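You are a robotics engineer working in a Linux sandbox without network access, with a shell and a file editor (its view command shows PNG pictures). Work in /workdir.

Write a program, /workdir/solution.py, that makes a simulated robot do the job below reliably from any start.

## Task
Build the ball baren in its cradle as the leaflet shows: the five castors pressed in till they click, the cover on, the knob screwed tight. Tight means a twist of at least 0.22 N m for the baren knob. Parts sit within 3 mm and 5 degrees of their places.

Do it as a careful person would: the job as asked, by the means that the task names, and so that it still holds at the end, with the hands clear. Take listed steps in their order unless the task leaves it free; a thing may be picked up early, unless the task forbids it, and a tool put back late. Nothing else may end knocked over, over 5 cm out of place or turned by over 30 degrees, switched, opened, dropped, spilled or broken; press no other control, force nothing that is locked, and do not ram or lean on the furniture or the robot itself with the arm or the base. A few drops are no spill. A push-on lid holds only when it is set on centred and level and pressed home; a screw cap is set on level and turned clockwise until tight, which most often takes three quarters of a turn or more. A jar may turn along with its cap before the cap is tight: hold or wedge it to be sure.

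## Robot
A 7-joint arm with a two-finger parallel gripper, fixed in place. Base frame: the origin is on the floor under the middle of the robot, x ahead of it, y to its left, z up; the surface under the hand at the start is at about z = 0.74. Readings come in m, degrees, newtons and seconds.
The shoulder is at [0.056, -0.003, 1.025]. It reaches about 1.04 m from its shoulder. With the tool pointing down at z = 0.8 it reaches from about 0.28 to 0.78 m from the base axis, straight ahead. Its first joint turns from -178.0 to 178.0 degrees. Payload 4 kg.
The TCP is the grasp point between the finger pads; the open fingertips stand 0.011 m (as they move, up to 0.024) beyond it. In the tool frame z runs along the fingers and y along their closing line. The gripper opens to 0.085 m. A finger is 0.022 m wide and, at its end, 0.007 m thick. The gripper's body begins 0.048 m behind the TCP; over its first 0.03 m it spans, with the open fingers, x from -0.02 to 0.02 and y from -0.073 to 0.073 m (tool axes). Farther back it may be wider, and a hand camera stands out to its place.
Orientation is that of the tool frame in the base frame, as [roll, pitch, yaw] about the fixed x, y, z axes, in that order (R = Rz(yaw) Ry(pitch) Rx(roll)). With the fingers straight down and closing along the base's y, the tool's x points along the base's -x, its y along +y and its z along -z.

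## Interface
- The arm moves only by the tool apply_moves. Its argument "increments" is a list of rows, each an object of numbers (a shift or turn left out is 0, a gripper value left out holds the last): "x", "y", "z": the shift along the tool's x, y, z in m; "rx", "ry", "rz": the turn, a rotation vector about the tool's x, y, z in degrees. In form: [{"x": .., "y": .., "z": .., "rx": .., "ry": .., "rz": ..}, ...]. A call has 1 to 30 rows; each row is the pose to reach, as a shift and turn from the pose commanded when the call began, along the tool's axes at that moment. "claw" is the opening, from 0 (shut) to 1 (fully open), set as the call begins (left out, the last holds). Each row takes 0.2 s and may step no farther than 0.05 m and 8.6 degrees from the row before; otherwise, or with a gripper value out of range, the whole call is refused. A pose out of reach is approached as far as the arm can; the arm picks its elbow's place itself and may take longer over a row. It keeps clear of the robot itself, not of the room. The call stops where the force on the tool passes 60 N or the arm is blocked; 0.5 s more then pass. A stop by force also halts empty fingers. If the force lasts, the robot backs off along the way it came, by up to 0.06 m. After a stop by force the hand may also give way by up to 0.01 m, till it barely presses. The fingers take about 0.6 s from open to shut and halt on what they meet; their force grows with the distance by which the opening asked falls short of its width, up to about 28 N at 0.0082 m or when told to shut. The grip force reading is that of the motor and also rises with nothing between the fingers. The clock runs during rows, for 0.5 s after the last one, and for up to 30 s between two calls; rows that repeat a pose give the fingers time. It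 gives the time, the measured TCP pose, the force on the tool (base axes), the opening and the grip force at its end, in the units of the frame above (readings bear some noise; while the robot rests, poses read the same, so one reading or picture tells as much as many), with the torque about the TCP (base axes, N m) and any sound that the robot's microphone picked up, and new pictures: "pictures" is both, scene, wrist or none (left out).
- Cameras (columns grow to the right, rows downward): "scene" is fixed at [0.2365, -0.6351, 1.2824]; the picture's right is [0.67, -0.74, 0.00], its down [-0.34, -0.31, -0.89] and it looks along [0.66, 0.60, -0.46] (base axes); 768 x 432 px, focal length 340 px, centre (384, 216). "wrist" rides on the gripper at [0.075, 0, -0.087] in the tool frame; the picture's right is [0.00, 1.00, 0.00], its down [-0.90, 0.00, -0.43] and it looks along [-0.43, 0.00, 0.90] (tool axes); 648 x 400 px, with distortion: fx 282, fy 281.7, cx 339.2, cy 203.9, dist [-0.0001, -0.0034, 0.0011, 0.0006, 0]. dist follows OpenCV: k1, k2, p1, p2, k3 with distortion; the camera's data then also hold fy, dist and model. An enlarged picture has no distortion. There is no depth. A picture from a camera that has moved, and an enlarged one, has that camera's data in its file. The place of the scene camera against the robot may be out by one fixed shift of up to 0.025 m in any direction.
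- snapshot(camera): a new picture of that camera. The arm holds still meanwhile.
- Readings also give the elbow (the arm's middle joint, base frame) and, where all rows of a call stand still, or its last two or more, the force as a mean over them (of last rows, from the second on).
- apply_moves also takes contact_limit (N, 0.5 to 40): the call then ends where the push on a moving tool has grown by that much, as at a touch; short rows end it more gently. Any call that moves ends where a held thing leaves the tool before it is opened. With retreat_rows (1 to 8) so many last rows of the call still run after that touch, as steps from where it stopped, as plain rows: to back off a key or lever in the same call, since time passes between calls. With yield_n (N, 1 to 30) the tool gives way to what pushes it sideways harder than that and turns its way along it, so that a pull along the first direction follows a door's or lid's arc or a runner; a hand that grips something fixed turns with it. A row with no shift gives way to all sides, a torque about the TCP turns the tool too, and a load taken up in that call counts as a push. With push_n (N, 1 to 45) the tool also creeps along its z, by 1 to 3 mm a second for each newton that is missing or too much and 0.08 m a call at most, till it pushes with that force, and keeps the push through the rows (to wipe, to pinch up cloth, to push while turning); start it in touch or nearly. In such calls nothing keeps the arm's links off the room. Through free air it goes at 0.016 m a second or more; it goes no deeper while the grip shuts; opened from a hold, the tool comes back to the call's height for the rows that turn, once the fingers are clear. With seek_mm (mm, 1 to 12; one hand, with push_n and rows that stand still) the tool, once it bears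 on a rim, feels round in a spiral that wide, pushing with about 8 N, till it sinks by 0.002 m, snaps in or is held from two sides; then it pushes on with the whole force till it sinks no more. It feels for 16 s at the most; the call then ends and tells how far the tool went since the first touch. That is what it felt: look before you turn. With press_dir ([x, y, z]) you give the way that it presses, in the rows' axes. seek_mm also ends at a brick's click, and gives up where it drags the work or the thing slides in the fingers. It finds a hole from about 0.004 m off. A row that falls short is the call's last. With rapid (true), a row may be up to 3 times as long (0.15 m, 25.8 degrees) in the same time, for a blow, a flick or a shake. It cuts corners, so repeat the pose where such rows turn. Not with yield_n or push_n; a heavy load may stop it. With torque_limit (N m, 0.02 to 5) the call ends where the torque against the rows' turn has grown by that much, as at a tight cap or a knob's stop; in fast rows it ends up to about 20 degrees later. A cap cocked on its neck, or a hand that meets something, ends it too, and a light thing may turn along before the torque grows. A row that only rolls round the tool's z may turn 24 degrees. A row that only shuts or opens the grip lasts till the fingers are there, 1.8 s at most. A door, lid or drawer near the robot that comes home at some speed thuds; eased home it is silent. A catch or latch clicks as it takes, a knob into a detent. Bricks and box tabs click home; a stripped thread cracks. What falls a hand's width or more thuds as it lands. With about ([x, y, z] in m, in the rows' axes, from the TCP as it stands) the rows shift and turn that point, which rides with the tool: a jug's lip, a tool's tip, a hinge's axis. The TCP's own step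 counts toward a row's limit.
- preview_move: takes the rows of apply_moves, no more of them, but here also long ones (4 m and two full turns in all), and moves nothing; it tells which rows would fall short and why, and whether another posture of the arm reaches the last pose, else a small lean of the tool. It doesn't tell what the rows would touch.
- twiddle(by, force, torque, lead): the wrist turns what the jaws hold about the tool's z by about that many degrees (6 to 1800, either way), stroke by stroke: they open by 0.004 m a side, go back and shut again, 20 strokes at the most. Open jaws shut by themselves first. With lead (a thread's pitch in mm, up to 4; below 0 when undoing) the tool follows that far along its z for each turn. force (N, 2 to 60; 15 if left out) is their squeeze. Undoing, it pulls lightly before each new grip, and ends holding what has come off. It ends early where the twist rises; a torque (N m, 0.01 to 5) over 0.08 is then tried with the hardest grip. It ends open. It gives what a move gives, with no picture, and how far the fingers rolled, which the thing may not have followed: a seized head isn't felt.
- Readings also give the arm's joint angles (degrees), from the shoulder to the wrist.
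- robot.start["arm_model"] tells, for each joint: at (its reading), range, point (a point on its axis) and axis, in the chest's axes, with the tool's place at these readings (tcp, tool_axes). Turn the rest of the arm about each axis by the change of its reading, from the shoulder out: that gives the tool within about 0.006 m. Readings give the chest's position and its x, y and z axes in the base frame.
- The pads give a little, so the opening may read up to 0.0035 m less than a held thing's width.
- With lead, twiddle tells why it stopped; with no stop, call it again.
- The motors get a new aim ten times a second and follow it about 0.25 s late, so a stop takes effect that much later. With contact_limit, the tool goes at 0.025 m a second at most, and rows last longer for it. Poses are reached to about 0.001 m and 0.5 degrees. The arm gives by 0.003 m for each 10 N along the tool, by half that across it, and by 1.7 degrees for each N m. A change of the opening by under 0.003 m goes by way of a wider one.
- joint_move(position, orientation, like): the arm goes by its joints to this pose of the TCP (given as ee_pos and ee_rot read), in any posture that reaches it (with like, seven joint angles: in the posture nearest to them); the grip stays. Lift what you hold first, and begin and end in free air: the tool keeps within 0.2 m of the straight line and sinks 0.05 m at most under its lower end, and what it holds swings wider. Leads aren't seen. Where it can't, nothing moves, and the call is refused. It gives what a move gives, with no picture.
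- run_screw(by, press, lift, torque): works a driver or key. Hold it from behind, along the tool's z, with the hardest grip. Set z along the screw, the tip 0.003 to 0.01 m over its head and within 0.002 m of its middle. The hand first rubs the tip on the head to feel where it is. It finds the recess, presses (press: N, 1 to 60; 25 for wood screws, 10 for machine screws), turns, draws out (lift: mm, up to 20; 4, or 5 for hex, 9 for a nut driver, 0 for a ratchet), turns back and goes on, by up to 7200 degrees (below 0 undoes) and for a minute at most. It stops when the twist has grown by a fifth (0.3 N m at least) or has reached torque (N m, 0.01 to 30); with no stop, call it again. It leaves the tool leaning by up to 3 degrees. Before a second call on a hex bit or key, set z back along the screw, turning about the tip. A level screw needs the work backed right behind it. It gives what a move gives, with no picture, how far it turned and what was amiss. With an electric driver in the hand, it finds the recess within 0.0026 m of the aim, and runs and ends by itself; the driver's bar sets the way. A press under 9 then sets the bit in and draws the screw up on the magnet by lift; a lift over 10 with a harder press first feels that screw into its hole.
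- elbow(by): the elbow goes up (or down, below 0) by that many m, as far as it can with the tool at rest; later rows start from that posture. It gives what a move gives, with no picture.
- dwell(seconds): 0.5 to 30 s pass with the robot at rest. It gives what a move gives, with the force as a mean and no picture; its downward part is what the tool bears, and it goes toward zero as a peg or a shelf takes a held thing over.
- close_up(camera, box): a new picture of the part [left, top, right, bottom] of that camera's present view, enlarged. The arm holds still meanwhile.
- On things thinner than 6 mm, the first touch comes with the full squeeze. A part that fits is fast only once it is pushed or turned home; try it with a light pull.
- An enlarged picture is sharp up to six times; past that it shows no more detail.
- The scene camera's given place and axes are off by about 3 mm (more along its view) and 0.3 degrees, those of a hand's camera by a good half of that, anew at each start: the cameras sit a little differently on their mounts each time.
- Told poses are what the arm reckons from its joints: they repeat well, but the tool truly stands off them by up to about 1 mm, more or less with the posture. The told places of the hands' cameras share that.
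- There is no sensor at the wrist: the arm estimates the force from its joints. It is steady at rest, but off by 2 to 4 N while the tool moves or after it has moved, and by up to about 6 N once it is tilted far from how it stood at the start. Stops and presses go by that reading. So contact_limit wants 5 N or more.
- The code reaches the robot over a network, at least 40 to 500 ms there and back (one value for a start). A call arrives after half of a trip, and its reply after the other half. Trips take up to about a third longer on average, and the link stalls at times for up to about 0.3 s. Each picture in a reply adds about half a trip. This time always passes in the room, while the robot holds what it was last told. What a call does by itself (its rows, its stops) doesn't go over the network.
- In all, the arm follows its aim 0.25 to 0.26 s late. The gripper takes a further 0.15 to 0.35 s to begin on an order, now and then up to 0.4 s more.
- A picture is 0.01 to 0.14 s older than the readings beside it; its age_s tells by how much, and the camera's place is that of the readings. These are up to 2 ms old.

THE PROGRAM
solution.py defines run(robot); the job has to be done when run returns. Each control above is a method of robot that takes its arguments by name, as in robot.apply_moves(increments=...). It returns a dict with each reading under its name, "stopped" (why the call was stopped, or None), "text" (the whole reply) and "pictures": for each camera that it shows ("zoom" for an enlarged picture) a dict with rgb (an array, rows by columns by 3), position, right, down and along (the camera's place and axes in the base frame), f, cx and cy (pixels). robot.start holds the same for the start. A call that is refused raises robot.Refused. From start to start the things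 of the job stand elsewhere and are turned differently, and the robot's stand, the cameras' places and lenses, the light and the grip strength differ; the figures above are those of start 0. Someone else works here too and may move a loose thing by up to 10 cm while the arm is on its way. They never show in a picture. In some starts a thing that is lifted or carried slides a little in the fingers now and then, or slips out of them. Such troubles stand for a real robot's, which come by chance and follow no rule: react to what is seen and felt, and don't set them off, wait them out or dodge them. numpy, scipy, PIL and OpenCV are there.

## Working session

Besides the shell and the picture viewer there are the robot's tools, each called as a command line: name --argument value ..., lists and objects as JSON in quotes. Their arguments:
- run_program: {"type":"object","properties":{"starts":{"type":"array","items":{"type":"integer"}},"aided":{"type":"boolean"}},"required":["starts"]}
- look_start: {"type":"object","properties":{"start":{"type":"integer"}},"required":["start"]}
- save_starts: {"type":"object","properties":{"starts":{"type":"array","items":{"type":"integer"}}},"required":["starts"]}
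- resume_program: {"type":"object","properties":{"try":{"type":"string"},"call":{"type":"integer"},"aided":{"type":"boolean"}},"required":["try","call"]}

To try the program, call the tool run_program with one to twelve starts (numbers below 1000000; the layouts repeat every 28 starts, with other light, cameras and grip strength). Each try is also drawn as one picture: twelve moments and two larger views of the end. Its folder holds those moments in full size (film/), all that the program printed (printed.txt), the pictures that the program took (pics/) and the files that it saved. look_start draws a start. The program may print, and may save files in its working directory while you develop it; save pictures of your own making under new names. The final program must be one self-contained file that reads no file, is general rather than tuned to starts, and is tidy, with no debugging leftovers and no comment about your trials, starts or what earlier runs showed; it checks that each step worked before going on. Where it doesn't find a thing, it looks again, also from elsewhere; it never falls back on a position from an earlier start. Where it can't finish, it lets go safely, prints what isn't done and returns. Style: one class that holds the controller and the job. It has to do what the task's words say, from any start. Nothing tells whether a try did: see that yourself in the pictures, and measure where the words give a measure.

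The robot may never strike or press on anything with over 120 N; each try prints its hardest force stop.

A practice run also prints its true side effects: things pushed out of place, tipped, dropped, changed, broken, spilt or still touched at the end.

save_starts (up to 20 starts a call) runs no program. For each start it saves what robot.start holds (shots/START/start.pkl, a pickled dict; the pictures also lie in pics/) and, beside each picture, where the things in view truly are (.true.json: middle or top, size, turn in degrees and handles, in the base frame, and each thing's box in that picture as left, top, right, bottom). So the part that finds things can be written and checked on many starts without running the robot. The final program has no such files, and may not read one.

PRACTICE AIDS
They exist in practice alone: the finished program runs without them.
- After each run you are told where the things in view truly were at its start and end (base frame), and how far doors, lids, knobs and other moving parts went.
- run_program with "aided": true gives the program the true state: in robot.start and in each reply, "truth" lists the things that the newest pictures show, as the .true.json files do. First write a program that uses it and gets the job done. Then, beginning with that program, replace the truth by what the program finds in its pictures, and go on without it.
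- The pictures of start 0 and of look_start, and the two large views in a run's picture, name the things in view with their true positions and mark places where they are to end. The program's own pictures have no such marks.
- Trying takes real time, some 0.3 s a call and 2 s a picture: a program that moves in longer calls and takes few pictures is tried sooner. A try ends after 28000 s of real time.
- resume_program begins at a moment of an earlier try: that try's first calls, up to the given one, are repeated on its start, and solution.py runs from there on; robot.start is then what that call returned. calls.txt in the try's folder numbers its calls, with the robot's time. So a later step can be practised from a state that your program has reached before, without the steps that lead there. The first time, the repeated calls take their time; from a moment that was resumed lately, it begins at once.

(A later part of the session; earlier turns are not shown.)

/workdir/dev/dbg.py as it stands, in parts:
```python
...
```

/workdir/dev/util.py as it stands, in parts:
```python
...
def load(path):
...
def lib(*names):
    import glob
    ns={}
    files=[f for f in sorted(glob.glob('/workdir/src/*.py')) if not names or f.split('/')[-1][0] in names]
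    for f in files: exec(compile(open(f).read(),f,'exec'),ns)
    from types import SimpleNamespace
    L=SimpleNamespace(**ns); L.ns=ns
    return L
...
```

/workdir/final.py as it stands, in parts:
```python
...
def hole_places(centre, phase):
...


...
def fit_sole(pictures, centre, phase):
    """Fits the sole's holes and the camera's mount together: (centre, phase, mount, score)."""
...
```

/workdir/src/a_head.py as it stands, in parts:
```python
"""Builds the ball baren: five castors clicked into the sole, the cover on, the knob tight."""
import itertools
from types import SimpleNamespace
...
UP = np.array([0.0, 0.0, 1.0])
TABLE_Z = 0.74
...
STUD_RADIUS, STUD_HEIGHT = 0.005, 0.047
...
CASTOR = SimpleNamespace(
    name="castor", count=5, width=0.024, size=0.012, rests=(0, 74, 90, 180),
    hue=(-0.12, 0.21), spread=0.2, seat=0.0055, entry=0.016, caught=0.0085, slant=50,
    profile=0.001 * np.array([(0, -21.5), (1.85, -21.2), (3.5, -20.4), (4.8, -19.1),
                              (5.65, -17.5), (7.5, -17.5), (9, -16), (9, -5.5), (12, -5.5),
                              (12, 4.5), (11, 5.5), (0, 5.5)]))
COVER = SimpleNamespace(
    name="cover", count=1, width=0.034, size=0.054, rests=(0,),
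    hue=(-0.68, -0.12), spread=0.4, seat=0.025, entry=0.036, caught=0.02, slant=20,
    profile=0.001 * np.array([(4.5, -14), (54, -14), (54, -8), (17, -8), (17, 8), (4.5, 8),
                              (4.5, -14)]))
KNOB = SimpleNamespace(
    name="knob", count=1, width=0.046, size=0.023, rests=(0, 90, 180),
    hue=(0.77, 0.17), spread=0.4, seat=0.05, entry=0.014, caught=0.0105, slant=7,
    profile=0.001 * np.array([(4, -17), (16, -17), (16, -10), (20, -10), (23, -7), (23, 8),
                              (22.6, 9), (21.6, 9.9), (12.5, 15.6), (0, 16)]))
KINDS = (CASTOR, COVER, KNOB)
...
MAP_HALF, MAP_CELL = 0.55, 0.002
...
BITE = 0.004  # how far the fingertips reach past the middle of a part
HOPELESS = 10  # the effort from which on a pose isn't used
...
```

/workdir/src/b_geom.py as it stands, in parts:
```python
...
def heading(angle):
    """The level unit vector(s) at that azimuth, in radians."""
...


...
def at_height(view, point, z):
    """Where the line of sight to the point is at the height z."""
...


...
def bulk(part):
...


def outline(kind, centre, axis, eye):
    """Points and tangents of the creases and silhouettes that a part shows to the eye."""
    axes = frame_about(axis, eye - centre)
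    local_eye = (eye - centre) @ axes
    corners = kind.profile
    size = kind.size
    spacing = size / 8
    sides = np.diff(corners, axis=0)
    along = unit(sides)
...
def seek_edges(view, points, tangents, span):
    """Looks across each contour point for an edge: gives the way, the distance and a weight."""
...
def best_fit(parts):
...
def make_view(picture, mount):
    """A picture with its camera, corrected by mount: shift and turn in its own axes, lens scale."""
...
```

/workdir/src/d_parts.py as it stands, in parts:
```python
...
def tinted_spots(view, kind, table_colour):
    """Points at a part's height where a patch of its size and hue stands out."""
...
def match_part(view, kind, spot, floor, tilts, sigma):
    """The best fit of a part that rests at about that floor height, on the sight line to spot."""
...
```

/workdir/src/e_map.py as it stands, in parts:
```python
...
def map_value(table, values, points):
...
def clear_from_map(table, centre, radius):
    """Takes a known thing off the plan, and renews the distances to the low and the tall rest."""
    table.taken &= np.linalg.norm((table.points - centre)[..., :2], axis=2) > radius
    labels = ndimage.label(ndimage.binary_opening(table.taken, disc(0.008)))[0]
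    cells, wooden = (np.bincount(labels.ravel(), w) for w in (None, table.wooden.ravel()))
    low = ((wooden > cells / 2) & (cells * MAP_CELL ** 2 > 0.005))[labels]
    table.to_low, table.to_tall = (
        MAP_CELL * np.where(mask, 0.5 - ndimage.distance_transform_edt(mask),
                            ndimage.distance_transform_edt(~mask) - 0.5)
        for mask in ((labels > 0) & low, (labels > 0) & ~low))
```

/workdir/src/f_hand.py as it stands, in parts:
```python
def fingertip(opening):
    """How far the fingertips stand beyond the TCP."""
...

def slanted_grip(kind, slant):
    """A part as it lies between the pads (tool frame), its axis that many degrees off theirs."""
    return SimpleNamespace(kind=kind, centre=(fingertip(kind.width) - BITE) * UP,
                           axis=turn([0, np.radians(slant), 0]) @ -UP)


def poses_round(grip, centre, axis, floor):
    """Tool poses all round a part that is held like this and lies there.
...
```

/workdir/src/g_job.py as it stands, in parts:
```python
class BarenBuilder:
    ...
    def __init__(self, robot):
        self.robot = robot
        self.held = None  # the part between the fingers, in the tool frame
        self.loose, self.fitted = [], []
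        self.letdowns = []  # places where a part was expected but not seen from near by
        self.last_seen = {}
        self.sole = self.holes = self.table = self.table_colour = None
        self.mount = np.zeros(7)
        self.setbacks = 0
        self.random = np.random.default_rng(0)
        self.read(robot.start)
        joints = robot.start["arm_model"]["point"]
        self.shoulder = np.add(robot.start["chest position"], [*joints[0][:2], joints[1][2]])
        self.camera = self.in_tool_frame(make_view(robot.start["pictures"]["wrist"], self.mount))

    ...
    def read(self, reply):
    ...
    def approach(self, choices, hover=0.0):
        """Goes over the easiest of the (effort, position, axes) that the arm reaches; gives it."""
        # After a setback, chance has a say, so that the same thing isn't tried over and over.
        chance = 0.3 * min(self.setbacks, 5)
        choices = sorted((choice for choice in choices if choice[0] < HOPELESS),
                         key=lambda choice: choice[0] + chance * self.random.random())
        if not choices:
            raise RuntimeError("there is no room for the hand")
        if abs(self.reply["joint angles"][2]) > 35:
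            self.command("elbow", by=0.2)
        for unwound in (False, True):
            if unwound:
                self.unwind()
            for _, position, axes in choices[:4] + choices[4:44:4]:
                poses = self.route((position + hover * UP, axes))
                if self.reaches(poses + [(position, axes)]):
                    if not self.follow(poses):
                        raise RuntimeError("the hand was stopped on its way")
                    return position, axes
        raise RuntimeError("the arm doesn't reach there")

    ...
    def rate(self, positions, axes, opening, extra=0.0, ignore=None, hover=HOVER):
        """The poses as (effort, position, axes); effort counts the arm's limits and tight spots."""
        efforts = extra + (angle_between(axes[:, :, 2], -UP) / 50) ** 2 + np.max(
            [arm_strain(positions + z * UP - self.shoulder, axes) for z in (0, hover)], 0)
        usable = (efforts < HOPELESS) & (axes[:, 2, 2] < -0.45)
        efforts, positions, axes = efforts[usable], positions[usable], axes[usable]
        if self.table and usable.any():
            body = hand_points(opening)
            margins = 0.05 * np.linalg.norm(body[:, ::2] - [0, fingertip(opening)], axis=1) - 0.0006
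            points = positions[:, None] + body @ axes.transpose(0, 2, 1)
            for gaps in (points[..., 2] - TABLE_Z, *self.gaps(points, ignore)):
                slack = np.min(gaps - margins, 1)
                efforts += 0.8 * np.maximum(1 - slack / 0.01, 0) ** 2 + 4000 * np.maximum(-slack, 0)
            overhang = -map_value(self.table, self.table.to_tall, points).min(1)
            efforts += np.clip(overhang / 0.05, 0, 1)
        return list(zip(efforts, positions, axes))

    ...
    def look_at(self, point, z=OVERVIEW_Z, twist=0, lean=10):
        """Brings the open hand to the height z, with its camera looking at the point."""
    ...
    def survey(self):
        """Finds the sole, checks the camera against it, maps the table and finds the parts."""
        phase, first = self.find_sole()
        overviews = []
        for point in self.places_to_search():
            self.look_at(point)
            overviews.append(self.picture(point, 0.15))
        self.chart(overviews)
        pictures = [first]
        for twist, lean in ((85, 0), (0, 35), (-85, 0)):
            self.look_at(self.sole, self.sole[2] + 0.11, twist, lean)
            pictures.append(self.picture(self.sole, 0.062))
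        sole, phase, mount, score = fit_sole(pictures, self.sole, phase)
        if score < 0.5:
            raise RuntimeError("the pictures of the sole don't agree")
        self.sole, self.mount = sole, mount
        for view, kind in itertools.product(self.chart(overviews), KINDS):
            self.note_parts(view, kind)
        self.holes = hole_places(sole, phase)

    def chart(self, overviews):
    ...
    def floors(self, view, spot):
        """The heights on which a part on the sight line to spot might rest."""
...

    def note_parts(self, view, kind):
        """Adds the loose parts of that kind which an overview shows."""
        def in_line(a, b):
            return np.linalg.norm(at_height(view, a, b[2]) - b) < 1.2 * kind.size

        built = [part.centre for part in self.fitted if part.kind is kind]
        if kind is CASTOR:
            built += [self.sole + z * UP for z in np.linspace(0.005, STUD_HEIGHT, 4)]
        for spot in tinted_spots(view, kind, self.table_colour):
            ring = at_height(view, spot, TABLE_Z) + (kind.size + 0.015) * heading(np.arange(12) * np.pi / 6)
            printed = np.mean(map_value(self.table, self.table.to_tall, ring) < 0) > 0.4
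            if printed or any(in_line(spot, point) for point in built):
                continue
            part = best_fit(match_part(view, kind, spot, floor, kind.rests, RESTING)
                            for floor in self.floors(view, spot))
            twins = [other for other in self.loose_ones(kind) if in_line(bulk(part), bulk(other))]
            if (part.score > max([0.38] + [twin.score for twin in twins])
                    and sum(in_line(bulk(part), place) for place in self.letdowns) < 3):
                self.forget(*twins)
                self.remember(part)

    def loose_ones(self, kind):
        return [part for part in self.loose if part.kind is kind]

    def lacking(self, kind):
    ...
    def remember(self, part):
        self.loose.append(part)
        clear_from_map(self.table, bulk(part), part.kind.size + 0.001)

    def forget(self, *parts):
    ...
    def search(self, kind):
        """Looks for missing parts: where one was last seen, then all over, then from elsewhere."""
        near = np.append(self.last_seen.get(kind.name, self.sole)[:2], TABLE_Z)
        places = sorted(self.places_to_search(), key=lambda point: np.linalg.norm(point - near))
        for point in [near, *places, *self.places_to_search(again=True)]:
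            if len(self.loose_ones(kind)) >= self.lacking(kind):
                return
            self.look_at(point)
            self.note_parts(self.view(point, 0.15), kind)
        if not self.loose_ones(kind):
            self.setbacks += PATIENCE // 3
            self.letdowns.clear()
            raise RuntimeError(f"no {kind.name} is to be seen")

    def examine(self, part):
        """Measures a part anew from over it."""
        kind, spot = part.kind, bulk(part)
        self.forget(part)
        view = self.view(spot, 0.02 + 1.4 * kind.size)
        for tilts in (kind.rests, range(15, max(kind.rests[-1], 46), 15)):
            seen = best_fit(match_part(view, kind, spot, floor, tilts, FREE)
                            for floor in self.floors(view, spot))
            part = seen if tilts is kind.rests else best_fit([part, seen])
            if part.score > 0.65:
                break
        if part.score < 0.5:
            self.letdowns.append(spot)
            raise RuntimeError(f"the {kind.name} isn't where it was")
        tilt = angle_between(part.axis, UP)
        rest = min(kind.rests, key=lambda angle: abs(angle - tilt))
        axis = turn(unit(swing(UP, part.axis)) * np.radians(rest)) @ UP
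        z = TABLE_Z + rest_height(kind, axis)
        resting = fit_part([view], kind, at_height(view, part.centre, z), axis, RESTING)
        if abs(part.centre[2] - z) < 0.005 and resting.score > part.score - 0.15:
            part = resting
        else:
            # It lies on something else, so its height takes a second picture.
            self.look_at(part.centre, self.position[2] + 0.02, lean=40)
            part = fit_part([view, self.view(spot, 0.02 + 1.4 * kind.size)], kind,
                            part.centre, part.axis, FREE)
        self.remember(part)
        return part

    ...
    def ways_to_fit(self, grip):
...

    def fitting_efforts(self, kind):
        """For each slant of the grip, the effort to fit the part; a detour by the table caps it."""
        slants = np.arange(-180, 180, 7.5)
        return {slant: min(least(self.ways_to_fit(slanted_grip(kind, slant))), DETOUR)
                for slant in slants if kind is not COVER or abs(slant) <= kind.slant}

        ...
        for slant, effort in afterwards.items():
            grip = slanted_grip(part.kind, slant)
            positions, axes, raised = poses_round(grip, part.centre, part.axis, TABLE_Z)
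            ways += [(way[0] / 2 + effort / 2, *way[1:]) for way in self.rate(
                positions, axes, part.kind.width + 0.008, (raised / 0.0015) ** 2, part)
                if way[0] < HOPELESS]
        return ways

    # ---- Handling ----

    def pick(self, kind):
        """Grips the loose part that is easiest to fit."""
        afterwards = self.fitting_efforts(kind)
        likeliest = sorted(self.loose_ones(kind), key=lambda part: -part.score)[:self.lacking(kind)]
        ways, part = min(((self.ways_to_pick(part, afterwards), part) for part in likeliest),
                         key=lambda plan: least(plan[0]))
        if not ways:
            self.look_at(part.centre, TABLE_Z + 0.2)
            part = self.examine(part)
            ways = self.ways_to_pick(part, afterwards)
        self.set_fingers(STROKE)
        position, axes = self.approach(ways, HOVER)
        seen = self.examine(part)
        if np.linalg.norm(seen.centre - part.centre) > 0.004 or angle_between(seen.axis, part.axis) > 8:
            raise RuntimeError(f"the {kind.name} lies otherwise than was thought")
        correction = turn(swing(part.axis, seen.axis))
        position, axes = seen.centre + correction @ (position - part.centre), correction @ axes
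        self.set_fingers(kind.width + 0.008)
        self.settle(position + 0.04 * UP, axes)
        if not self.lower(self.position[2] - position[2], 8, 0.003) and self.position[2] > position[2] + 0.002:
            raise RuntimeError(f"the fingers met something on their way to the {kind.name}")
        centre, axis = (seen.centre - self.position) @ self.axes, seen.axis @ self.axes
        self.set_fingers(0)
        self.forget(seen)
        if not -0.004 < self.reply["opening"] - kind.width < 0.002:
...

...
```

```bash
        """Opens the fingers and draws them off upward; gives the part as it was left."""
        part = SimpleNamespace(kind=self.held.kind, centre=self.held_place(),
                               axis=self.axes @ self.held.axis, score=1.0)
        self.held = None
        self.remember(part)
        self.set_fingers(part.kind.width + 0.006)
        self.lift(0.03)
        return part

    def set_down(self):
        """Puts the held part on a free spot, lying so that the next grip suits better."""
        kind = self.held.kind
        spots = self.table.points[::10, ::10].reshape(-1, 3)
        spots = spots[np.abs(np.linalg.norm((spots - self.shoulder)[:, :2], axis=1) - 0.48) < 0.09]
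        room = np.minimum(np.min(list(self.gaps(spots + 0.003 * UP)), 0), 0.12)
        spot = spots[np.argmax(room - 0.15 * np.linalg.norm(spots - self.sole, axis=1))]
        afterwards, ways = self.fitting_efforts(kind), []
        for axis in tilted_axes(np.minimum(kind.rests, TOPPLING), 12):
            part = SimpleNamespace(kind=kind, axis=axis, centre=spot + rest_height(kind, axis) * UP)
            positions, axes, raised = poses_round(self.held, part.centre, axis, TABLE_Z)
            now = self.rate(positions, axes, kind.width + 0.006, (raised / 0.003) ** 2)
            if least(now) < HOPELESS:
                later = least(self.ways_to_pick(part, afterwards)) + angle_between(axis, UP) / 180
                ways += [(way[0] / 4 + later / 2, *way[1:]) for way in now if way[0] < HOPELESS]
        position, _ = self.approach(ways, 0.025)
        self.lower(self.position[2] - position[2] + 0.001, 5)
        self.let_go()

    def insert(self):
        """Sets the held part into its hole or onto the stud; False if the grip doesn't suit."""
        kind = self.held.kind
        ways = self.ways_to_fit(self.held)
        if least(ways) > DETOUR + 1:
            return False
        position, axes = self.approach(ways, kind.entry + 0.014)
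        seat = self.seat_under(kind, position + axes @ self.held.centre)
        self.examine_held()
        axes = turn(swing(axes @ self.held.axis, UP)) @ axes
        position = seat - axes @ self.held.centre
        raised = poses_round(self.held, seat, UP, self.sole[2])[2][0]
        if (angle_between(self.held.axis, -UP) > kind.slant + 3 or raised > kind.caught - 0.001 or least(
                self.rate((position + raised * UP)[None], axes[None], kind.width + 0.006)) >= HOPELESS):
            return False
        self.settle(position + (kind.entry + 0.003) * UP, axes)
        self.lower(kind.entry + 0.005 - raised, 7)
        if self.held_place()[2] - seat[2] > kind.caught:
            self.command("apply_moves", increments=[{"z": 0.0}], push_n=10, seek_mm=4,
                         press_dir=(-self.axes[2]).tolist())
        if self.held_place()[2] - seat[2] > kind.caught:
            raise RuntimeError(f"the {kind.name} didn't go in")
        if kind is KNOB:
            pivot = self.held_place()
            self.follow([(pivot + spin @ (self.position - pivot), spin @ self.axes)
                         for spin in turn(np.radians(np.arange(6, 127, 6))[:, None] * -UP)],
                        torque_limit=0.4)
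        self.let_go()
        return True

    def press(self, point, slack, force, side=None):
        """Presses on a point with shut fingers, from `slack` over it; checks that it is there."""
        self.set_fingers(0)
        sides = np.radians(np.arange(0, 360, 10)) if side is None else [side]
        axes = np.array([pointing_down(angle) for angle in sides])
        positions = np.tile(point + (fingertip(0) + 0.002) * UP, (len(axes), 1))
        position, axes = self.approach(self.rate(positions, axes, 0, hover=slack), slack)
        self.settle(position + slack * UP, axes)
        if not self.lower(slack + 0.008, 6) and self.position[2] - position[2] < slack - 0.008:
            self.lower(slack, force)
        excess = self.position[2] - fingertip(0) - point[2]
        if abs(excess) > 0.0025:
            raise RuntimeError(f"the part was felt {1000 * excess:.0f} mm off its height")

    def screw_tight(self, knob, seat):
        """Runs the knob down its thread, then tightens it by small steps to a measured twist."""
        self.set_fingers(KNOB.width + 0.012)
        band = slanted_grip(KNOB, 0).centre[2] - 0.001
        position = np.append(seat[:2], knob.centre[2] + band)
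        axes = pointing_down(self.azimuth(seat) + 0.5)
        self.approach([(0, position, axes)], 0.03)
        self.settle(position + 0.03 * UP, axes)
        if not self.lower(0.03, 8, 0.003):
            raise RuntimeError("the fingers didn't get round the knob")
        while not self.reply["stopped"]:
            if self.position[2] - band < seat[2] - 0.004:
                raise RuntimeError("the knob turns without getting tight")
            self.command("twiddle", by=720, force=20, torque=0.3, lead=THREAD_PITCH_MM)
        self.set_fingers(0)
        slack = self.reply["moment"][2]
        for _ in range(40):
            self.command("apply_moves", increments=[{"rz": 1.0}])
            twist = self.reply["moment"][2]
            if twist - slack > TIGHT:
                break
        self.set_fingers(KNOB.width + 0.012)
        twist -= self.reply["moment"][2]
        self.lift(0.04)
        if twist < TIGHT - 0.08:
            raise RuntimeError(f"the knob took only {twist:.2f} N m")

    def fasten(self, part, seat):
        """Brings a part that stands at its place home, and feels that it is."""
        kind = part.kind
        self.forget(part)
        top = seat + kind.profile[:, 1].max() * UP
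        if kind is CASTOR:
            self.press(top, 0.02, 14)
        elif kind is COVER:
            side = self.azimuth(seat)
            self.press(seat - 0.008 * UP - 0.035 * heading(side), 0.02, 5, side)
        else:
            self.screw_tight(part, seat)
            self.press(top, 0.012, 5)
        self.lift(0.03)
        self.fitted.append(SimpleNamespace(kind=kind, centre=seat, axis=UP))
        self.setbacks = 0

    # ---- The job ----

    def advance(self, kind):
        """One step on: fastens a part that stands at its place, or else brings one there."""
        self.search(kind)
        for part in self.loose_ones(kind):
            seat = self.seat_under(kind, part.centre)
            if np.linalg.norm((part.centre - seat)[:2]) < 0.005 and angle_between(part.axis, UP) < 12:
                self.fasten(part, seat)
                return
        self.pick(kind)
        if not self.insert():
            raise RuntimeError(f"the {kind.name} needs another grip")

    def free_hand(self):
        """Gets the hand empty and up, out of whatever it was doing."""
        if self.position[2] < TABLE_Z + 0.13:
            self.lift(0.04)
        if self.held:
            self.set_down()

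    def build(self):
        while self.setbacks < PATIENCE and self.lacking(KNOB):
            try:
                if self.setbacks:
                    self.free_hand()
                if self.holes is None:
                    self.survey()
                self.advance(next(kind for kind in KINDS if self.lacking(kind)))
            except (RuntimeError, self.robot.Refused) as trouble:
                self.setbacks += 1
                print(f"Trying again: {trouble}.")
        self.withdraw()
        undone = [f"{self.lacking(kind)} {kind.name}(s)" for kind in KINDS if self.lacking(kind)]
        print(f"Not done, still to be fitted: {', '.join(undone)}." if undone
              else "The baren is built and its knob is tight.")

    def withdraw(self):
        """Leaves what the hand still holds on what is under it, and takes the hand away."""
        try:
            if self.held:
                self.lower(self.position[2] - TABLE_Z, 6, 0.003)
                self.let_go()
            self.lift(0.05)
            if self.sole is not None:
                self.look_at(self.sole)
        except (RuntimeError, self.robot.Refused) as trouble:
            print(f"The hand stays where it is: {trouble}.")


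def run(robot):
    BarenBuilder(robot).build()
E
cat >> src/a_head.py <<'E'
DETOUR = 7  # the effort of setting a part down to grip it anew
PATIENCE = 14  # setbacks in a row before giving up

# How far a fit may shift (m) and turn (rad) a part, along and about x, y and z.
RESTING = (0.02, 0.02, 0.00003, 0.002, 0.002, 0.5)
FREE = (0.02, 0.02, 0.01, 0.1, 0.1, 0.5)
GRIPPED = (0.002, 0.002, 0.00005, 0.002, 0.01, 0.002)
SLID = (0.002, 0.002, 0.004, 0.002, 0.2, 0.002)
E
cat >> src/f_hand.py <<'E'


def least(choices):
    return min([HOPELESS] + [choice[0] for choice in choices])
E
cat > dev/dbg.py <<'E'


# ---------------- development harness ----------------
import builtins, pickle, time, traceback, sys
LOG = open("log.txt", "w", buffering=1)
REC = []
def log(*a): builtins.print(*a, file=LOG)
def print(*a): log('##', *a); builtins.print(*a)
def fmt(v, n=4): return '[' + ' '.join(f'{x:.{n}f}' for x in v) + ']'
def show(p): return f"{p.kind.name} c{fmt(p.centre)} bulk{fmt(bulk(p))} a{fmt(p.axis,2)} s{getattr(p,'score',0):.2f}"
class Spy:
    def __init__(self, robot): self._r = robot; self.start = robot.start; self.Refused = robot.Refused; self.n = 0; self.truth = None; self.pic = None; self.npic = 0
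    def __getattr__(self, name):
        def f(**kw):
            r = getattr(self._r, name)(**kw); self.n += 1
            a = {k: (len(v) if k == 'increments' else round(v, 2) if isinstance(v, float) else '..' if isinstance(v, list) else v) for k, v in kw.items()}
            a = ' '.join(f'{k[:5]}={v}' for k, v in a.items())
            if name == 'close_up':
                self.truth = [t for t in r.get('truth') or [] if t['name'] in ('ball castor', 'baren knob', 'baren cover')]; self.pic = r['pictures']['zoom']; self.npic += 1
                log(f'  {self.n} pic {self.npic}')
            elif name == 'preview_move':
                if 'short' in r['text']: log(f'  {self.n} PREVIEW', r['text'][:200])
            else:
                std = ('time','ee_','ft_','moment','opening','grasp_','joint','elbow','chest','mean','truth')
                x = ' | '.join(l[:90] for l in r['text'].split('\n') if not l.startswith(std))
                log(f"  {self.n} {name[:7]} {a} t{r['time']} p{fmt(r['ee_pos'])} F{fmt(r['ft_force'],0)} Mz{r['moment'][2]} o{r['opening']} j{fmt(r['joint angles'],0)} {x}")
            return r
        return f
def trace(name):
    orig = getattr(BarenBuilder, name)
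    def f(self, *a, **k):
        t0 = time.process_time()
        before = SimpleNamespace(**vars(self.held)) if self.held else None
        log('>', name, *[x.name if hasattr(x, 'name') else show(x) if hasattr(x, 'kind') else '' for x in a], 'call', self.robot.n)
        try:
            r = orig(self, *a, **k)
        finally:
            if name in ('examine', 'examine_held'):
                part = a[0] if a else before
                c = bulk(part) if a else self.position + self.axes @ bulk(part)
                T = sorted((t for t in self.robot.truth if part.kind.name in t['name']), key=lambda t: np.linalg.norm(t['centre'] - c))[:1]
                REC.append(dict(name=name, pic=self.robot.pic, truth=T, pose=self.pose, mount=self.mount, kind=part.kind.name, centre=part.centre, axis=part.axis, sole=self.sole, holes=self.holes, call=self.robot.n))
                for t in T: log('   truth', t['centre'], t['tilt'], 'tool', fmt((t['centre'] - self.position) @ self.axes))
        if name == 'examine': log('   ->', show(r))
        if name == 'examine_held': log('   was', show(before), '\n   now', show(self.held), 'tilt', round(angle_between(self.axes @ self.held.axis, UP), 1))
        if name in ('survey', 'search'):
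            if name == 'survey': log('   sole', fmt(self.sole), fmt(self.mount * 1000, 1))
            if name == 'survey' or time.process_time() - t0 > 0.05:
                for p in self.loose: log('   ', show(p))
        if name == 'press': log('   excess', round(1000 * (self.position[2] - fingertip(0) - a[0][2]), 1))
        return r
    setattr(BarenBuilder, name, f)
for n in 'survey search examine examine_held pick insert set_down press screw_tight unwind'.split(): trace(n)
_chart = BarenBuilder.chart
def chart(self, o):
    self._overviews = o
    return _chart(self, o)
BarenBuilder.chart = chart
def run(robot):
    b = BarenBuilder(Spy(robot))
    try:
        b.build()
        b.picture(b.sole, 0.08)
    except Exception:
        log(traceback.format_exc()); raise
    finally:
        pickle.dump(dict(rec=REC, overviews=getattr(b, '_overviews', None), sole=b.sole, holes=b.holes, mount=b.mount, start={k: v for k, v in robot.start.items()}), open('rec.pkl', 'wb'))
E
cat > build.sh <<'E'
#!/bin/bash
cd /workdir
cat src/*.py | python3 -c "
import sys,re
sys.stdout.write(re.sub(r'\n{4,}','\n\n\n',sys.stdin.read()))" > final.py
if [ "$1" = final ]; then cp final.py solution.py; else cat final.py dev/dbg.py $1 > solution.py; fi
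python3 -c "import ast;ast.parse(open('solution.py').read())"; wc -l final.py
E
chmod +x build.sh; ./build.sh
cat > dev/dry.py <<'E'
"""offline: survey perception + planning on recorded overviews"""
from util import *
import glob,pickle,time,sys
from types import SimpleNamespace as NS
L=lib()
for f in sorted(glob.glob('runs/01[23]_*/data.pkl'))+['runs/010_start26/data.pkl']:
    n=f.split('start')[1].split('/')[0]
    if len(sys.argv)>1 and n not in sys.argv[1:]: continue
    d=pickle.load(open(f,'rb')); S,ph=d['sole']
    b=L.BarenBuilder(NS(start=pickle.load(open(f'shots/{n}/start.pkl','rb'))))
    b.sole=S; b.mount=np.r_[d['mount'],0][:7]; b.holes=L.hole_places(S,ph)
    for z in d['survey']: z['rgb']=z['rgb'][:385]
    t0=time.time()
    for v in b.chart(d['survey']):
        for k in L.KINDS: b.note_parts(v,k)
    print('==',n,round(time.time()-t0,1))
    for k in L.KINDS:
        t0=time.time(); aft=b.fitting_efforts(k)
        if k is L.CASTOR: print('  fit',{int(s):round(float(e),1) for s,e in aft.items() if abs(s) in (0,15,30,37.5,45)},round(time.time()-t0,1))
        for p in b.loose_ones(k):
            w=b.ways_to_pick(p,aft)
            err=min(np.linalg.norm(L.bulk(p)-t['centre']) for t,z in d['parts'])
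            s=''
            if w:
                e,pos,ax=min(w,key=lambda x:x[0]); a=p.axis@ax
                s=f"eff {e:.1f} tilt {L.angle_between(ax[:,2],-L.UP):.0f} slant {np.degrees(np.arctan2(-a[0],-a[2])):.0f} j {L.arm_posture((pos-b.shoulder)[None],ax[None])[0][0].round()[3:]}"
            if not w or e>1.2 or err>0.003: print('  ',k.name,p.centre[:2].round(3),round(L.angle_between(p.axis,L.UP)),f'score {p.score:.2f} err {err*1000:.1f}',s)
    print('  n',[len(b.loose_ones(k)) for k in L.KINDS])
E
python3 dev/dry.py
```

```text
1148 final.py
== 0 12.9
  fit {-45: 1.9, -37: 1.4, -30: 1.2, -15: 0.7, 0: 0.5, 15: 0.6, 30: 1.1, 37: 1.3, 45: 1.7} 0.5
  n [5, 1, 1]
== 3 11.2
  fit {-45: 1.9, -37: 1.4, -30: 1.2, -15: 0.7, 0: 0.5, 15: 0.7, 30: 1.1, 37: 1.4, 45: 1.7} 0.6
   castor [0.667 0.016] 90 score 0.67 err 1.2 eff 3.6 tilt 8 slant -98 j [80.  1. 41. -7.]
   castor [0.594 0.201] 74 score 0.55 err 1.0 eff 1.8 tilt 29 slant 45 j [  55.   23.   79. -135.]
   castor [ 0.899 -0.294] 90 score 0.50 err 321.2 
   castor [0.744 0.077] 90 score 0.40 err 65.5 
   castor [ 0.255 -0.326] 90 score 0.40 err 208.0 eff 1.7 tilt 57 slant 45 j [ 123.   72.   58. -129.]
   castor [ 0.235 -0.213] 90 score 0.44 err 208.2 eff 1.7 tilt 45 slant -45 j [127. -48.  50.  -8.]
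  n [9, 1, 1]
== 10 11.0
  fit {-45: 1.8, -37: 1.4, -30: 1.2, -15: 0.7, 0: 0.5, 15: 0.8, 30: 1.1, 37: 1.4, 45: 1.7} 0.6
   castor [0.626 0.147] 90 score 0.70 err 0.4 
   castor [ 0.822 -0.242] 90 score 0.52 err 251.8 
   castor [ 0.747 -0.249] 74 score 0.43 err 197.0 eff 1.7 tilt 51 slant 22 j [ 66. -69.  53. 122.]
   castor [ 0.25  -0.326] 74 score 0.41 err 174.5 eff 7.4 tilt 29 slant -75 j [104.  28.  53. -67.]
   castor [ 0.25  -0.206] 74 score 0.43 err 148.8 eff 7.5 tilt 29 slant 75 j [108.   2.  56. -82.]
   castor [ 0.484 -0.137] 90 score 0.80 err 0.6 eff 3.5 tilt 0 slant 90 j [106.  -0.  33.  12.]
  n [9, 1, 1]
== 12 11.6
  fit {-45: 1.6, -37: 1.4, -30: 1.2, -15: 0.9, 0: 0.8, 15: 1.0, 30: 1.3, 37: 1.5, 45: 1.8} 0.4
   castor [0.607 0.415] 90 score 0.45 err 128.7 eff 4.3 tilt 0 slant 90 j [ 41.   0.  73. -39.]
   castor [0.294 0.423] 90 score 0.42 err 15.8 
   castor [0.534 0.501] 90 score 0.75 err 1.5 
  n [7, 1, 1]
== 14 8.6
  fit {-45: 1.8, -37: 1.4, -30: 1.2, -15: 0.7, 0: 0.5, 15: 0.7, 30: 1.1, 37: 1.4, 45: 1.7} 0.4
   castor [0.588 0.154] 90 score 0.70 err 0.9 eff 3.6 tilt 8 slant -98 j [ 87. -11.  43.  81.]
   castor [ 0.247 -0.202] 74 score 0.43 err 175.6 
   castor [ 0.149 -0.265] 74 score 0.41 err 261.0 
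  n [7, 1, 1]
== 20 7.3
  fit {-45: 1.7, -37: 1.4, -30: 1.2, -15: 0.8, 0: 0.5, 15: 0.9, 30: 1.2, 37: 1.5, 45: 1.7} 0.3
   castor [0.217 0.563] 90 score 0.67 err 0.7 eff 1.6 tilt 45 slant -45 j [78. 52. 62. 46.]
  n [5, 1, 1]
== 25 9.6
  fit {-45: 1.7, -37: 1.4, -30: 1.2, -15: 0.8, 0: 0.5, 15: 0.9, 30: 1.2, 37: 1.5, 45: 1.7} 0.3
   castor [0.302 0.658] 90 score 0.82 err 1.0 eff 3.6 tilt 15 slant -105 j [ 49. -16.  61.  78.]
  n [5, 1, 1]
== 8 9.5
  fit {-45: 1.8, -37: 1.4, -30: 1.2, -15: 0.7, 0: 0.5, 15: 0.7, 30: 1.1, 37: 1.3, 45: 1.7} 0.5
   castor [ 0.846 -0.226] 74 score 0.39 err 87.6 eff 7.3 tilt 23 slant -60 j [ 35. -13.  52. -91.]
   castor [ 0.908 -0.226] 74 score 0.41 err 145.4 
   castor [ 0.254 -0.328] 74 score 0.38 err 241.3 eff 1.1 tilt 34 slant -45 j [ 83.   8.  76. -26.]
   castor [ 0.213 -0.282] 74 score 0.41 err 280.4 
   castor [ 0.138 -0.279] 74 score 0.40 err 344.5 
   castor [ 0.224 -0.222] 90 score 0.46 err 271.4 
   knob [ 0.774 -0.181] 0 score 0.52 err 0.9 eff 3.5 tilt 15 slant -15 j [ 53.   7.  50. -26.]
  n [11, 1, 1]
== 26 11.6
  fit {-45: 1.6, -37: 1.3, -30: 1.1, -15: 0.8, 0: 0.5, 15: 0.9, 30: 1.2, 37: 1.5, 45: 1.7} 0.4
   castor [0.503 0.747] 90 score 0.39 err 202.8 
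   castor [ 0.862 -0.213] 74 score 0.40 err 268.1 
   castor [ 0.356 -0.061] 90 score 0.43 err 286.7 eff 1.6 tilt 45 slant -45 j [101.  24.  69.  15.]
   castor [ 0.343 -0.092] 74 score 0.39 err 308.7 
   castor [0.347 0.048] 74 score 0.40 err 201.4 
   castor [0.334 0.029] 90 score 0.39 err 218.7 eff 3.8 tilt 8 slant 98 j [132. -12.  25. -33.]
   castor [0.178 0.226] 74 score 0.40 err 150.4 
  n [12, 1, 1]
```

```bash
cd /workdir && python3 - <<'E'
s=open('src/g_job.py').read()
def rep(a,b,n=1):
    global s
    assert s.count(a)>=1,a
    s=s.replace(a,b)
def between(a,b,new):
    global s
    i=s.index(a); j=s.index(b,i); s=s[:i]+new+s[j:]
rep("        self.letdowns = []  # places where a part was expected but not seen from near by\n","")
rep('''        for view, kind in itertools.product(self.chart(overviews), KINDS):
            self.note_parts(view, kind)
        self.holes = hole_places(sole, phase)
''','''        views = self.chart(overviews)
        self.holes = hole_places(sole, phase)
        for kind in reversed(KINDS):
            self.follow_up(views, kind)
''')
between("    def note_parts","    def loose_ones",'''    def hints(self, view, kind):
        """What looks like a loose part of that kind in an overview."""
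        known = [bulk(part) for part in self.loose + self.fitted if part.kind is kind]
        if kind is CASTOR:
            known += [self.sole + z * UP for z in np.linspace(0.005, STUD_HEIGHT, 4)]
        ring = (kind.size + 0.015) * heading(np.arange(12) * np.pi / 6)
        for spot in tinted_spots(view, kind, self.table_colour):
            around = at_height(view, spot, TABLE_Z + 0.01) + ring
            if np.mean(map_value(self.table, self.table.to_tall, around)) < 0.004:
                continue  # a print on the leaflet, or the like
            if all(np.linalg.norm(at_height(view, spot, p[2]) - p) > kind.size for p in known):
                yield best_fit(match_part(view, kind, spot, floor, kind.rests, RESTING)
                               for floor in self.floors(view, spot))

    def follow_up(self, views, kind):
        """Has a nearer look at the hints in overviews, best first, till no part is missing."""
        visited = []
        for hint in sorted((hint for view in views for hint in self.hints(view, kind)),
                           key=lambda hint: -hint.score):
            if hint.score < 0.3 or len(self.loose_ones(kind)) >= self.lacking(kind):
                return
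            if all(np.linalg.norm((bulk(hint) - place)[:2]) > 1.2 * kind.size for place in visited):
                visited.append(bulk(hint))
                with contextlib.suppress(RuntimeError):
                    self.look_at(bulk(hint), TABLE_Z + 0.2)
                    self.examine(hint)

''')
rep('''        self.loose.append(part)
        clear''','''        self.forget(*(other for other in self.loose_ones(part.kind) if coincide(part, other)))
        self.loose.append(part)
        clear''')
rep("            self.note_parts(self.view(point, 0.15), kind)\n","            self.follow_up([self.view(point, 0.15)], kind)\n")
rep("            self.letdowns.clear()\n","")
rep('''        if part.score < 0.5:
            self.letdowns.append(spot)
''','''        if part.score < 0.55 or any(coincide(part, other) for other in self.fitted):
''')
between("    def fitting_efforts","    # ---- Handling",'''    def grips(self, kind):
        """All grips, with the effort to fit a part held so; a detour by the table caps it."""
        grips = [make_grip(kind, slant, offset) for slant in np.arange(-180, 180, 7.5)
                 for offset in (-0.006, 0, 0.006) if kind is not COVER or abs(slant) <= kind.slant]
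        return [(grip, min(least(self.ways_to_fit(grip)), DETOUR) + abs(grip.centre[0]) / 0.005)
                for grip in grips]

    def ways_to_pick(self, part, grips):
        ways = []
        for grip, afterwards in grips:
            positions, axes, raised = poses_round(grip, part.centre, part.axis, TABLE_Z)
            now = self.rate(positions, axes, part.kind.width + 0.008, (raised / 0.0015) ** 2, part)
            ways += [((effort + afterwards) / 2, *pose) for effort, *pose in now]
        return ways

''')
rep("afterwards = self.fitting_efforts(kind)\n        likeliest = sorted(self.loose_ones(kind), key=lambda part: -part.score)[:self.lacking(kind)]\n","grips = self.grips(kind)\n")
rep("for part in likeliest)","for part in self.loose_ones(kind))")
rep("afterwards, ways = self.fitting_efforts(kind), []","grips, ways = self.grips(kind), []")
rep("self.ways_to_pick(part, afterwards)","self.ways_to_pick(part, grips)")
rep("        return list(zip(efforts, positions, axes))","        return [way for way in zip(efforts, positions, axes) if way[0] < HOPELESS]")
rep('''        choices = sorted((choice for choice in choices if choice[0] < HOPELESS),
                         key=lambda choice: choice[0] + chance * self.random.random())''','''        choices = sorted(choices, key=lambda choice: choice[0] + chance * self.random.random())''')
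rep('''            if least(now) < HOPELESS:''','''            if now:''')
rep("[(way[0] / 4 + later / 2, *way[1:]) for way in now if way[0] < HOPELESS]","[(effort / 2 + later, *pose) for effort, *pose in now]")
rep('''or least(
                self.rate((position + raised * UP)[None], axes[None], kind.width + 0.006)) >= HOPELESS):''','''
                or not self.rate((position + raised * UP)[None], axes[None], kind.width + 0.006)):''')
rep("slanted_grip(KNOB, 0).centre[2] - 0.001","fingertip(KNOB.width) - BITE")
open('src/g_job.py','w').write(s)
s=open('src/f_hand.py').read()
rep("def slanted_grip(kind, slant):","def make_grip(kind, slant, offset):")
rep("centre=(fingertip(kind.width) - BITE) * UP,","centre=np.array([offset, 0, fingertip(kind.width) - BITE]),")
open('src/f_hand.py','w').write(s)
s=open('src/b_geom.py').read()
rep("def outline(",'''def coincide(part, other):
    return part.kind is other.kind and np.linalg.norm((bulk(part) - bulk(other))[:2]) < part.kind.size


def outline(''')
open('src/b_geom.py','w').write(s)
s=open('src/e_map.py').read()
rep("    low = ((wooden > cells / 2) & (cells * MAP_CELL ** 2 > 0.005))[labels]\n","    area = cells * MAP_CELL ** 2\n    low = ((wooden > cells / 2) & (area > 0.005) & (area < 0.04))[labels]\n")
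open('src/e_map.py','w').write(s)
s=open('src/a_head.py').read()
rep("import itertools","import contextlib\nimport itertools")
open('src/a_head.py','w').write(s)
E
cat > dev/ed.py <<'E'
class F:
    def __init__(s,p): s.p='/workdir/src/'+p+'.py'; s.s=open(s.p).read()
    def __enter__(s): return s
    def __exit__(s,t,*a):
        if t is None: open(s.p,'w').write(s.s)
    def rep(s,a,b):
        assert a in s.s,a
        s.s=s.s.replace(a,b)
    def between(s,a,b,new):
        i=s.s.index(a); j=s.s.index(b,i) if b else len(s.s); s.s=s.s[:i]+new+s.s[j:]
E
cat > dev/m16.py <<'E'
from util import *
import glob,pickle
L=lib()
for f in sorted(glob.glob('runs/013_*/data.pkl'))[:4]:
    d=pickle.load(open(f,'rb')); S,ph=d['sole']
    views=[L.make_view(z,d['mount']) for z in d['cal']]
    a=np.arange(0,6.28,0.05); out=[]
    for r in np.arange(0.07,0.08,0.0005):
        for h in np.arange(-0.016,0.004,0.001):
            sc=0
            for v in views:
                _,dd,w=L.seek_edges(v,S+h*L.UP+r*L.heading(a),L.heading(a+np.pi/2),0.001); sc+=np.mean(w*np.exp(-(dd/0.0005)**2))
            out.append((round(float(sc),2),round(float(r),4),round(float(h),3)))
    print(sorted(out)[::-1][:3], L.fit_sole(d['cal'],S+0.001,ph)[::3], S)
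E
python3 dev/m16.py; ./build.sh
```

```text
[(2.39, 0.075, -0.004), (2.37, 0.0745, -0.003), (2.05, 0.075, -0.005)] (array([ 0.59505271, -0.14955898,  0.76571564]), np.float64(0.9753252977567813)) [ 0.59504053 -0.14954031  0.76561293]
[(2.03, 0.0745, -0.003), (1.99, 0.075, -0.004), (1.94, 0.0755, -0.006)] (array([0.56241561, 0.41953392, 0.76473814]), np.float64(0.8294157687734302)) [0.56241637 0.41951783 0.76459291]
[(2.46, 0.075, -0.004), (2.4, 0.0745, -0.003), (2.22, 0.075, -0.005)] (array([ 0.59523682, -0.15003663,  0.76640127]), np.float64(0.9176921020796591)) [ 0.59524427 -0.15003878  0.76619739]
[(2.32, 0.075, -0.004), (2.29, 0.0745, -0.003), (2.16, 0.075, -0.005)] (array([0.49197154, 0.42115834, 0.76693951]), np.float64(0.9317680635404066)) [0.49199278 0.42121611 0.76684512]
1156 final.py
```

run_program --starts '[0]' --aided true

```text
start 0: the program crashed; ended at 459 s after 355 calls; force stops 0; side effects: baren knob is still touched; picture: runs/014_start0/film.png
truly, at the start (base frame, m): baren cover middle [0.617, -0.32, 0.751], turned 99.0 degrees; ball castor middle [0.689, 0.045, 0.754], turned -115.0 degrees; ball castor middle [0.637, 0.197, 0.754], turned 177.0 degrees; ball castor middle [0.408, -0.079, 0.754], turned 120.0 degrees; ball castor middle [0.709, -0.101, 0.754], turned -26.0 degrees; ball castor middle [0.457, -0.096, 0.754], turned -134.0 degrees; baren knob middle [0.515, -0.207, 0.756], turned 154.0 degrees; orange t-shirt middle [0.425, -0.556, 0.772], its own corners (two of the hem, then the upper outer ends) [[0.457, -0.577, 0.741], [0.457, -0.558, 0.743], [0.409, -0.465, 0.741], [0.489, -0.617, 0.746]], the middle of its top edge [0.314, -0.59, 0.744], 21% lying open
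truly, at the end (base frame, m): baren cover middle [0.595, -0.101, 0.788], turned 120.0 degrees; baren knob middle [0.387, 0.06, 0.844], turned 121.0 degrees; baren sole middle [0.6, -0.1, 0.784], turned -90.0 degrees; diamond pattern ring middle [0.55, 0.305, 0.748], turned -76.0 degrees; ribbed ring middle [0.63, 0.305, 0.748], turned -102.0 degrees; striped ring middle [0.55, 0.39, 0.748], turned -96.0 degrees; end disc middle [0.63, 0.39, 0.745], turned -90.0 degrees; roller handle middle [0.695, 0.345, 0.77], turned 90.0 degrees
Trying again: the castor slipped out of the fingers.
Trying again: the castor slipped out of the fingers.
Trying again: the knob slipped out of the fingers.
Trying again: the knob needs another grip.
Traceback (most recent call last):
  File "solution.py", line 1218, in run
    b.build()
    ~~~~~~~^^
  File "solution.py", line 1130, in build
    self.free_hand()
    ~~~~~~~~~~~~~~^^
  File "solution.py", line 1124, in free_hand
    self.set_down()
    ~~~~~~~~~~~~~^^
  File "solution.py", line 1192, in f
    r = orig(self, *a, **k)
  File "solution.py", line 1006, in set_down
    for axis in tilted_axes(np.minimum(kind.rests, TOPPLING), 12):
                                                   ^^^^^^^^
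NameError: name 'TOPPLING' is not defined
```

```bash
cd /workdir; grep -vE "^  [0-9]+ (pic|apply_m incre=[0-9]+ t.*\] $|apply_m incre=1 claw)" runs/014_start0/log.txt | grep -v "^> search" | sed -e 's/bulk\[[^]]*\] //' -e 's/stopped in row \([0-9]*\): the force.*asked/STOP\1/' -e 's/apply_m incre=//' | grep -v "joints allow" | cut -c1-170 | awk 'NR<60 || NR>150'
```

```text
> survey call 0
  5 elbow by=0.2 t11.6 p[0.5566 -0.0014 1.0999] F[0 -1 -1] Mz0.23 o0.0852 j[-21 21 -32 75 13 77 -10] out of reach, approached as far as the arm can: row 1
  18 elbow by=0.2 t20.8 p[0.5183 0.2164 1.0511] F[1 -0 -0] Mz0.12 o0.0852 j[6 23 -28 81 12 69 -10] out of reach, approached as far as the arm can: row 1
  52 elbow by=0.2 t51.6 p[0.3857 0.1976 1.0511] F[0 1 1] Mz0.12 o0.0852 j[16 11 -18 94 4 76 -3] out of reach, approached as far as the arm can: row 1
> examine knob c[0.5159 -0.2085 0.7570] a[0.00 -0.00 1.00] s0.55 call 63
   truth [0.515, -0.207, 0.756] 0 tool [0.0303 -0.0009 0.2280]
   -> knob c[0.5154 -0.2081 0.7540] a[-0.02 0.05 1.00] s0.89
> examine cover c[0.6168 -0.3215 0.7540] a[0.00 -0.00 1.00] s0.92 call 69
   truth [0.617, -0.32, 0.751] 0 tool [0.0318 -0.0038 0.2119]
   -> cover c[0.6168 -0.3214 0.7540] a[0.00 -0.00 1.00] s0.95
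> examine castor c[0.4088 -0.0810 0.7615] a[0.00 0.00 1.00] s0.64 call 72
   truth [0.408, -0.079, 0.754] 0 tool [0.0358 -0.0023 0.1875]
   -> castor c[0.4081 -0.0801 0.7615] a[-0.00 0.00 1.00] s0.82
> examine castor c[0.7094 -0.1009 0.7615] a[0.00 -0.00 1.00] s0.64 call 75
   truth [0.709, -0.101, 0.754] 0 tool [0.0342 0.0004 0.1943]
   -> castor c[0.7089 -0.1016 0.7615] a[0.00 0.00 1.00] s0.88
> examine castor c[0.6903 0.0444 0.7615] a[-0.00 -0.00 1.00] s0.63 call 78
   truth [0.689, 0.045, 0.754] 0 tool [0.0348 -0.0021 0.1954]
   -> castor c[0.6897 0.0444 0.7615] a[0.00 0.00 1.00] s0.89
> examine castor c[0.6375 0.1965 0.7615] a[0.00 0.00 1.00] s0.63 call 81
   truth [0.637, 0.197, 0.754] 0 tool [0.0342 -0.0016 0.1950]
   -> castor c[0.6370 0.1961 0.7615] a[0.00 0.00 1.00] s0.86
> examine castor c[0.4575 -0.0968 0.7615] a[-0.00 0.00 1.00] s0.50 call 84
   truth [0.457, -0.096, 0.754] 0 tool [0.0365 -0.0013 0.1858]
   -> castor c[0.4572 -0.0970 0.7615] a[-0.00 0.00 1.00] s0.79
   sole [0.5955 -0.1008 0.7661] [0.9 1.2 -1.1 -0.5 -1.0 -0.3 -1.6]
    knob c[0.5154 -0.2081 0.7540] a[-0.02 0.05 1.00] s0.89
    cover c[0.6168 -0.3214 0.7540] a[0.00 -0.00 1.00] s0.95
    castor c[0.4081 -0.0801 0.7615] a[-0.00 0.00 1.00] s0.82
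    castor c[0.7089 -0.1016 0.7615] a[0.00 0.00 1.00] s0.88
    castor c[0.6897 0.0444 0.7615] a[0.00 0.00 1.00] s0.89
    castor c[0.6370 0.1961 0.7615] a[0.00 0.00 1.00] s0.86
    castor c[0.4572 -0.0970 0.7615] a[-0.00 0.00 1.00] s0.79
> pick castor call 85
> examine castor c[0.4572 -0.0970 0.7615] a[-0.00 0.00 1.00] s0.79 call 88
   truth [0.457, -0.096, 0.754] 0 tool [-0.0001 -0.0016 0.0975]
   -> castor c[0.4575 -0.0969 0.7615] a[0.00 0.00 1.00] s0.70
  95 14 conta=8 t110.2 p[0.4579 -0.0972 0.7815] F[-0 -1 2] Mz0.13 o0.0316 j[-6 37 12 113 -14 31 11] 
## Trying again: the castor slipped out of the fingers.
  98 3 t113.8 p[0.4576 -0.0974 0.8234] F[-1 -1 -1] Mz0.08 o0.0 j[-4 32 13 112 -12 38 9] stopped in row 2: the held thing left the tool; the commanded pose is now the meas
> examine castor c[0.4562 -0.0974 0.7615] a[0.00 -0.00 1.00] s0.52 call 104
   truth [0.456, -0.096, 0.754] 0 tool [0.0368 -0.0020 0.1842]
   -> castor c[0.4569 -0.0977 0.7615] a[-0.00 0.00 1.00] s0.80
    knob c[0.5154 -0.2081 0.7540] a[-0.02 0.05 1.00] s0.89
    cover c[0.6168 -0.3214 0.7540] a[0.00 -0.00 1.00] s0.95
    castor c[0.4081 -0.0801 0.7615] a[-0.00 0.00 1.00] s0.82
    castor c[0.7089 -0.1016 0.7615] a[0.00 0.00 1.00] s0.88
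    castor c[0.6897 0.0444 0.7615] a[0.00 0.00 1.00] s0.89
    castor c[0.6370 0.1961 0.7615] a[0.00 0.00 1.00] s0.86
    castor c[0.4569 -0.0977 0.7615] a[-0.00 0.00 1.00] s0.80
> pick castor call 105
> examine castor c[0.4569 -0.0977 0.7615] a[-0.00 0.00 1.00] s0.80 call 108
   truth [0.456, -0.096, 0.754] 0 tool [-0.0022 -0.0023 0.0975]
   -> castor c[0.4566 -0.0974 0.7615] a[-0.00 0.00 1.00] s0.72
  115 14 conta=8 t133.6 p[0.4571 -0.0976 0.7821] F[0 -1 1] Mz0.21 o0.0316 j[-5 37 13 113 -15 32 -2] 
> insert call 117
> examine_held call 119
   truth [0.633, -0.101, 0.793] 0 tool [-0.0017 -0.0003 0.0290]
   was castor c[-0.0005 0.0000 0.0206] a[-0.00 -0.00 -1.00] s0.00 
   now cover c[0.0003 0.0000 0.0192] a[0.01 -0.00 -1.00] s0.00 tilt 0.1
  299 22 conta=7 t393.5 p[0.5949 -0.1008 0.8172] F[-0 0 1] Mz0.24 o0.0332 j[3 46 25 84 -22 54 18] 
  300 6 conta=7 t395.2 p[0.5953 -0.1008 0.8107] F[-1 0 5] Mz0.29 o0.0332 j[3 47 24 84 -22 53 18] 
> press     call 302
  310 19 conta=6 t407.9 p[0.5616 -0.0945 0.8074] F[-0 -0 3] Mz0.07 o0.0 j[3 44 23 92 -22 48 18] STOP18; the commanded po
  311 14 conta=5 t409.1 p[0.5617 -0.0945 0.8074] F[-0 -1 2] Mz0.0 o0.0 j[3 44 23 92 -22 48 18] STOP3; the commanded pos
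   excess -0.0
> pick knob call 312
> examine knob c[0.5154 -0.2081 0.7540] a[-0.02 0.05 1.00] s0.89 call 315
   truth [0.515, -0.207, 0.756] 0 tool [0.0448 -0.0017 0.1292]
   -> knob c[0.5153 -0.2079 0.7559] a[-0.03 0.01 1.00] s0.80
  325 14 conta=8 t424.9 p[0.5154 -0.2081 0.7743] F[0 -1 2] Mz0.2 o0.0544 j[-8 46 27 98 -30 42 23] 
  327 3 t428.9 p[0.5153 -0.2077 0.8135] F[1 -0 1] Mz0.11 o0.0 j[-7 42 29 96 -27 47 21] stopped in row 3: the held thing left the tool; the commanded pose is now the measu
## Trying again: the knob slipped out of the fingers.
  328 3 t429.6 p[0.5154 -0.2077 0.8139] F[1 -1 1] Mz0.14 o0.0 j[-7 42 29 96 -27 46 21] stopped in row 1: the held thing left the tool; the commanded pose is now the measu
  333 elbow by=0.2 t436.1 p[0.4737 -0.1895 1.0500] F[-0 -1 -0] Mz0.09 o0.0852 j[-20 17 7 86 -2 72 2] out of reach, approached as far as the arm can: row 1
> examine knob c[0.3882 0.0599 0.7630] a[0.87 0.50 0.00] s0.48 call 341
   truth [0.386, 0.061, 0.763] 90 tool [0.0372 -0.0026 0.1774]
   -> knob c[0.3871 0.0607 0.7630] a[0.86 0.51 -0.00] s0.72
    knob c[0.3871 0.0607 0.7630] a[0.86 0.51 -0.00] s0.72
> pick knob call 342
> examine knob c[0.3871 0.0607 0.7630] a[0.86 0.51 -0.00] s0.72 call 345
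   truth [0.386, 0.061, 0.763] 90 tool [0.0088 0.0117 0.0859]
   -> knob c[0.3872 0.0603 0.7630] a[0.85 0.53 -0.00] s0.76
  352 14 conta=8 t455.2 p[0.3907 0.0583 0.7801] F[1 -1 1] Mz0.11 o0.0544 j[-3 38 -11 116 2 39 25] 
> insert call 354
## Trying again: the knob needs another grip.
> set_down call 355
Traceback (most recent call last):
  File "solution.py", line 1218, in run
    b.build()
    ~~~~~~~^^
  File "solution.py", line 1130, in build
    self.free_hand()
    ~~~~~~~~~~~~~~^^
  File "solution.py", line 1124, in free_hand
    self.set_down()
    ~~~~~~~~~~~~~^^
  File "solution.py", line 1192, in f
    r = orig(self, *a, **k)
  File "solution.py", line 1006, in set_down
    for axis in tilted_axes(np.minimum(kind.rests, TOPPLING), 12):
                                                   ^^^^^^^^
NameError: name 'TOPPLING' is not defined
```

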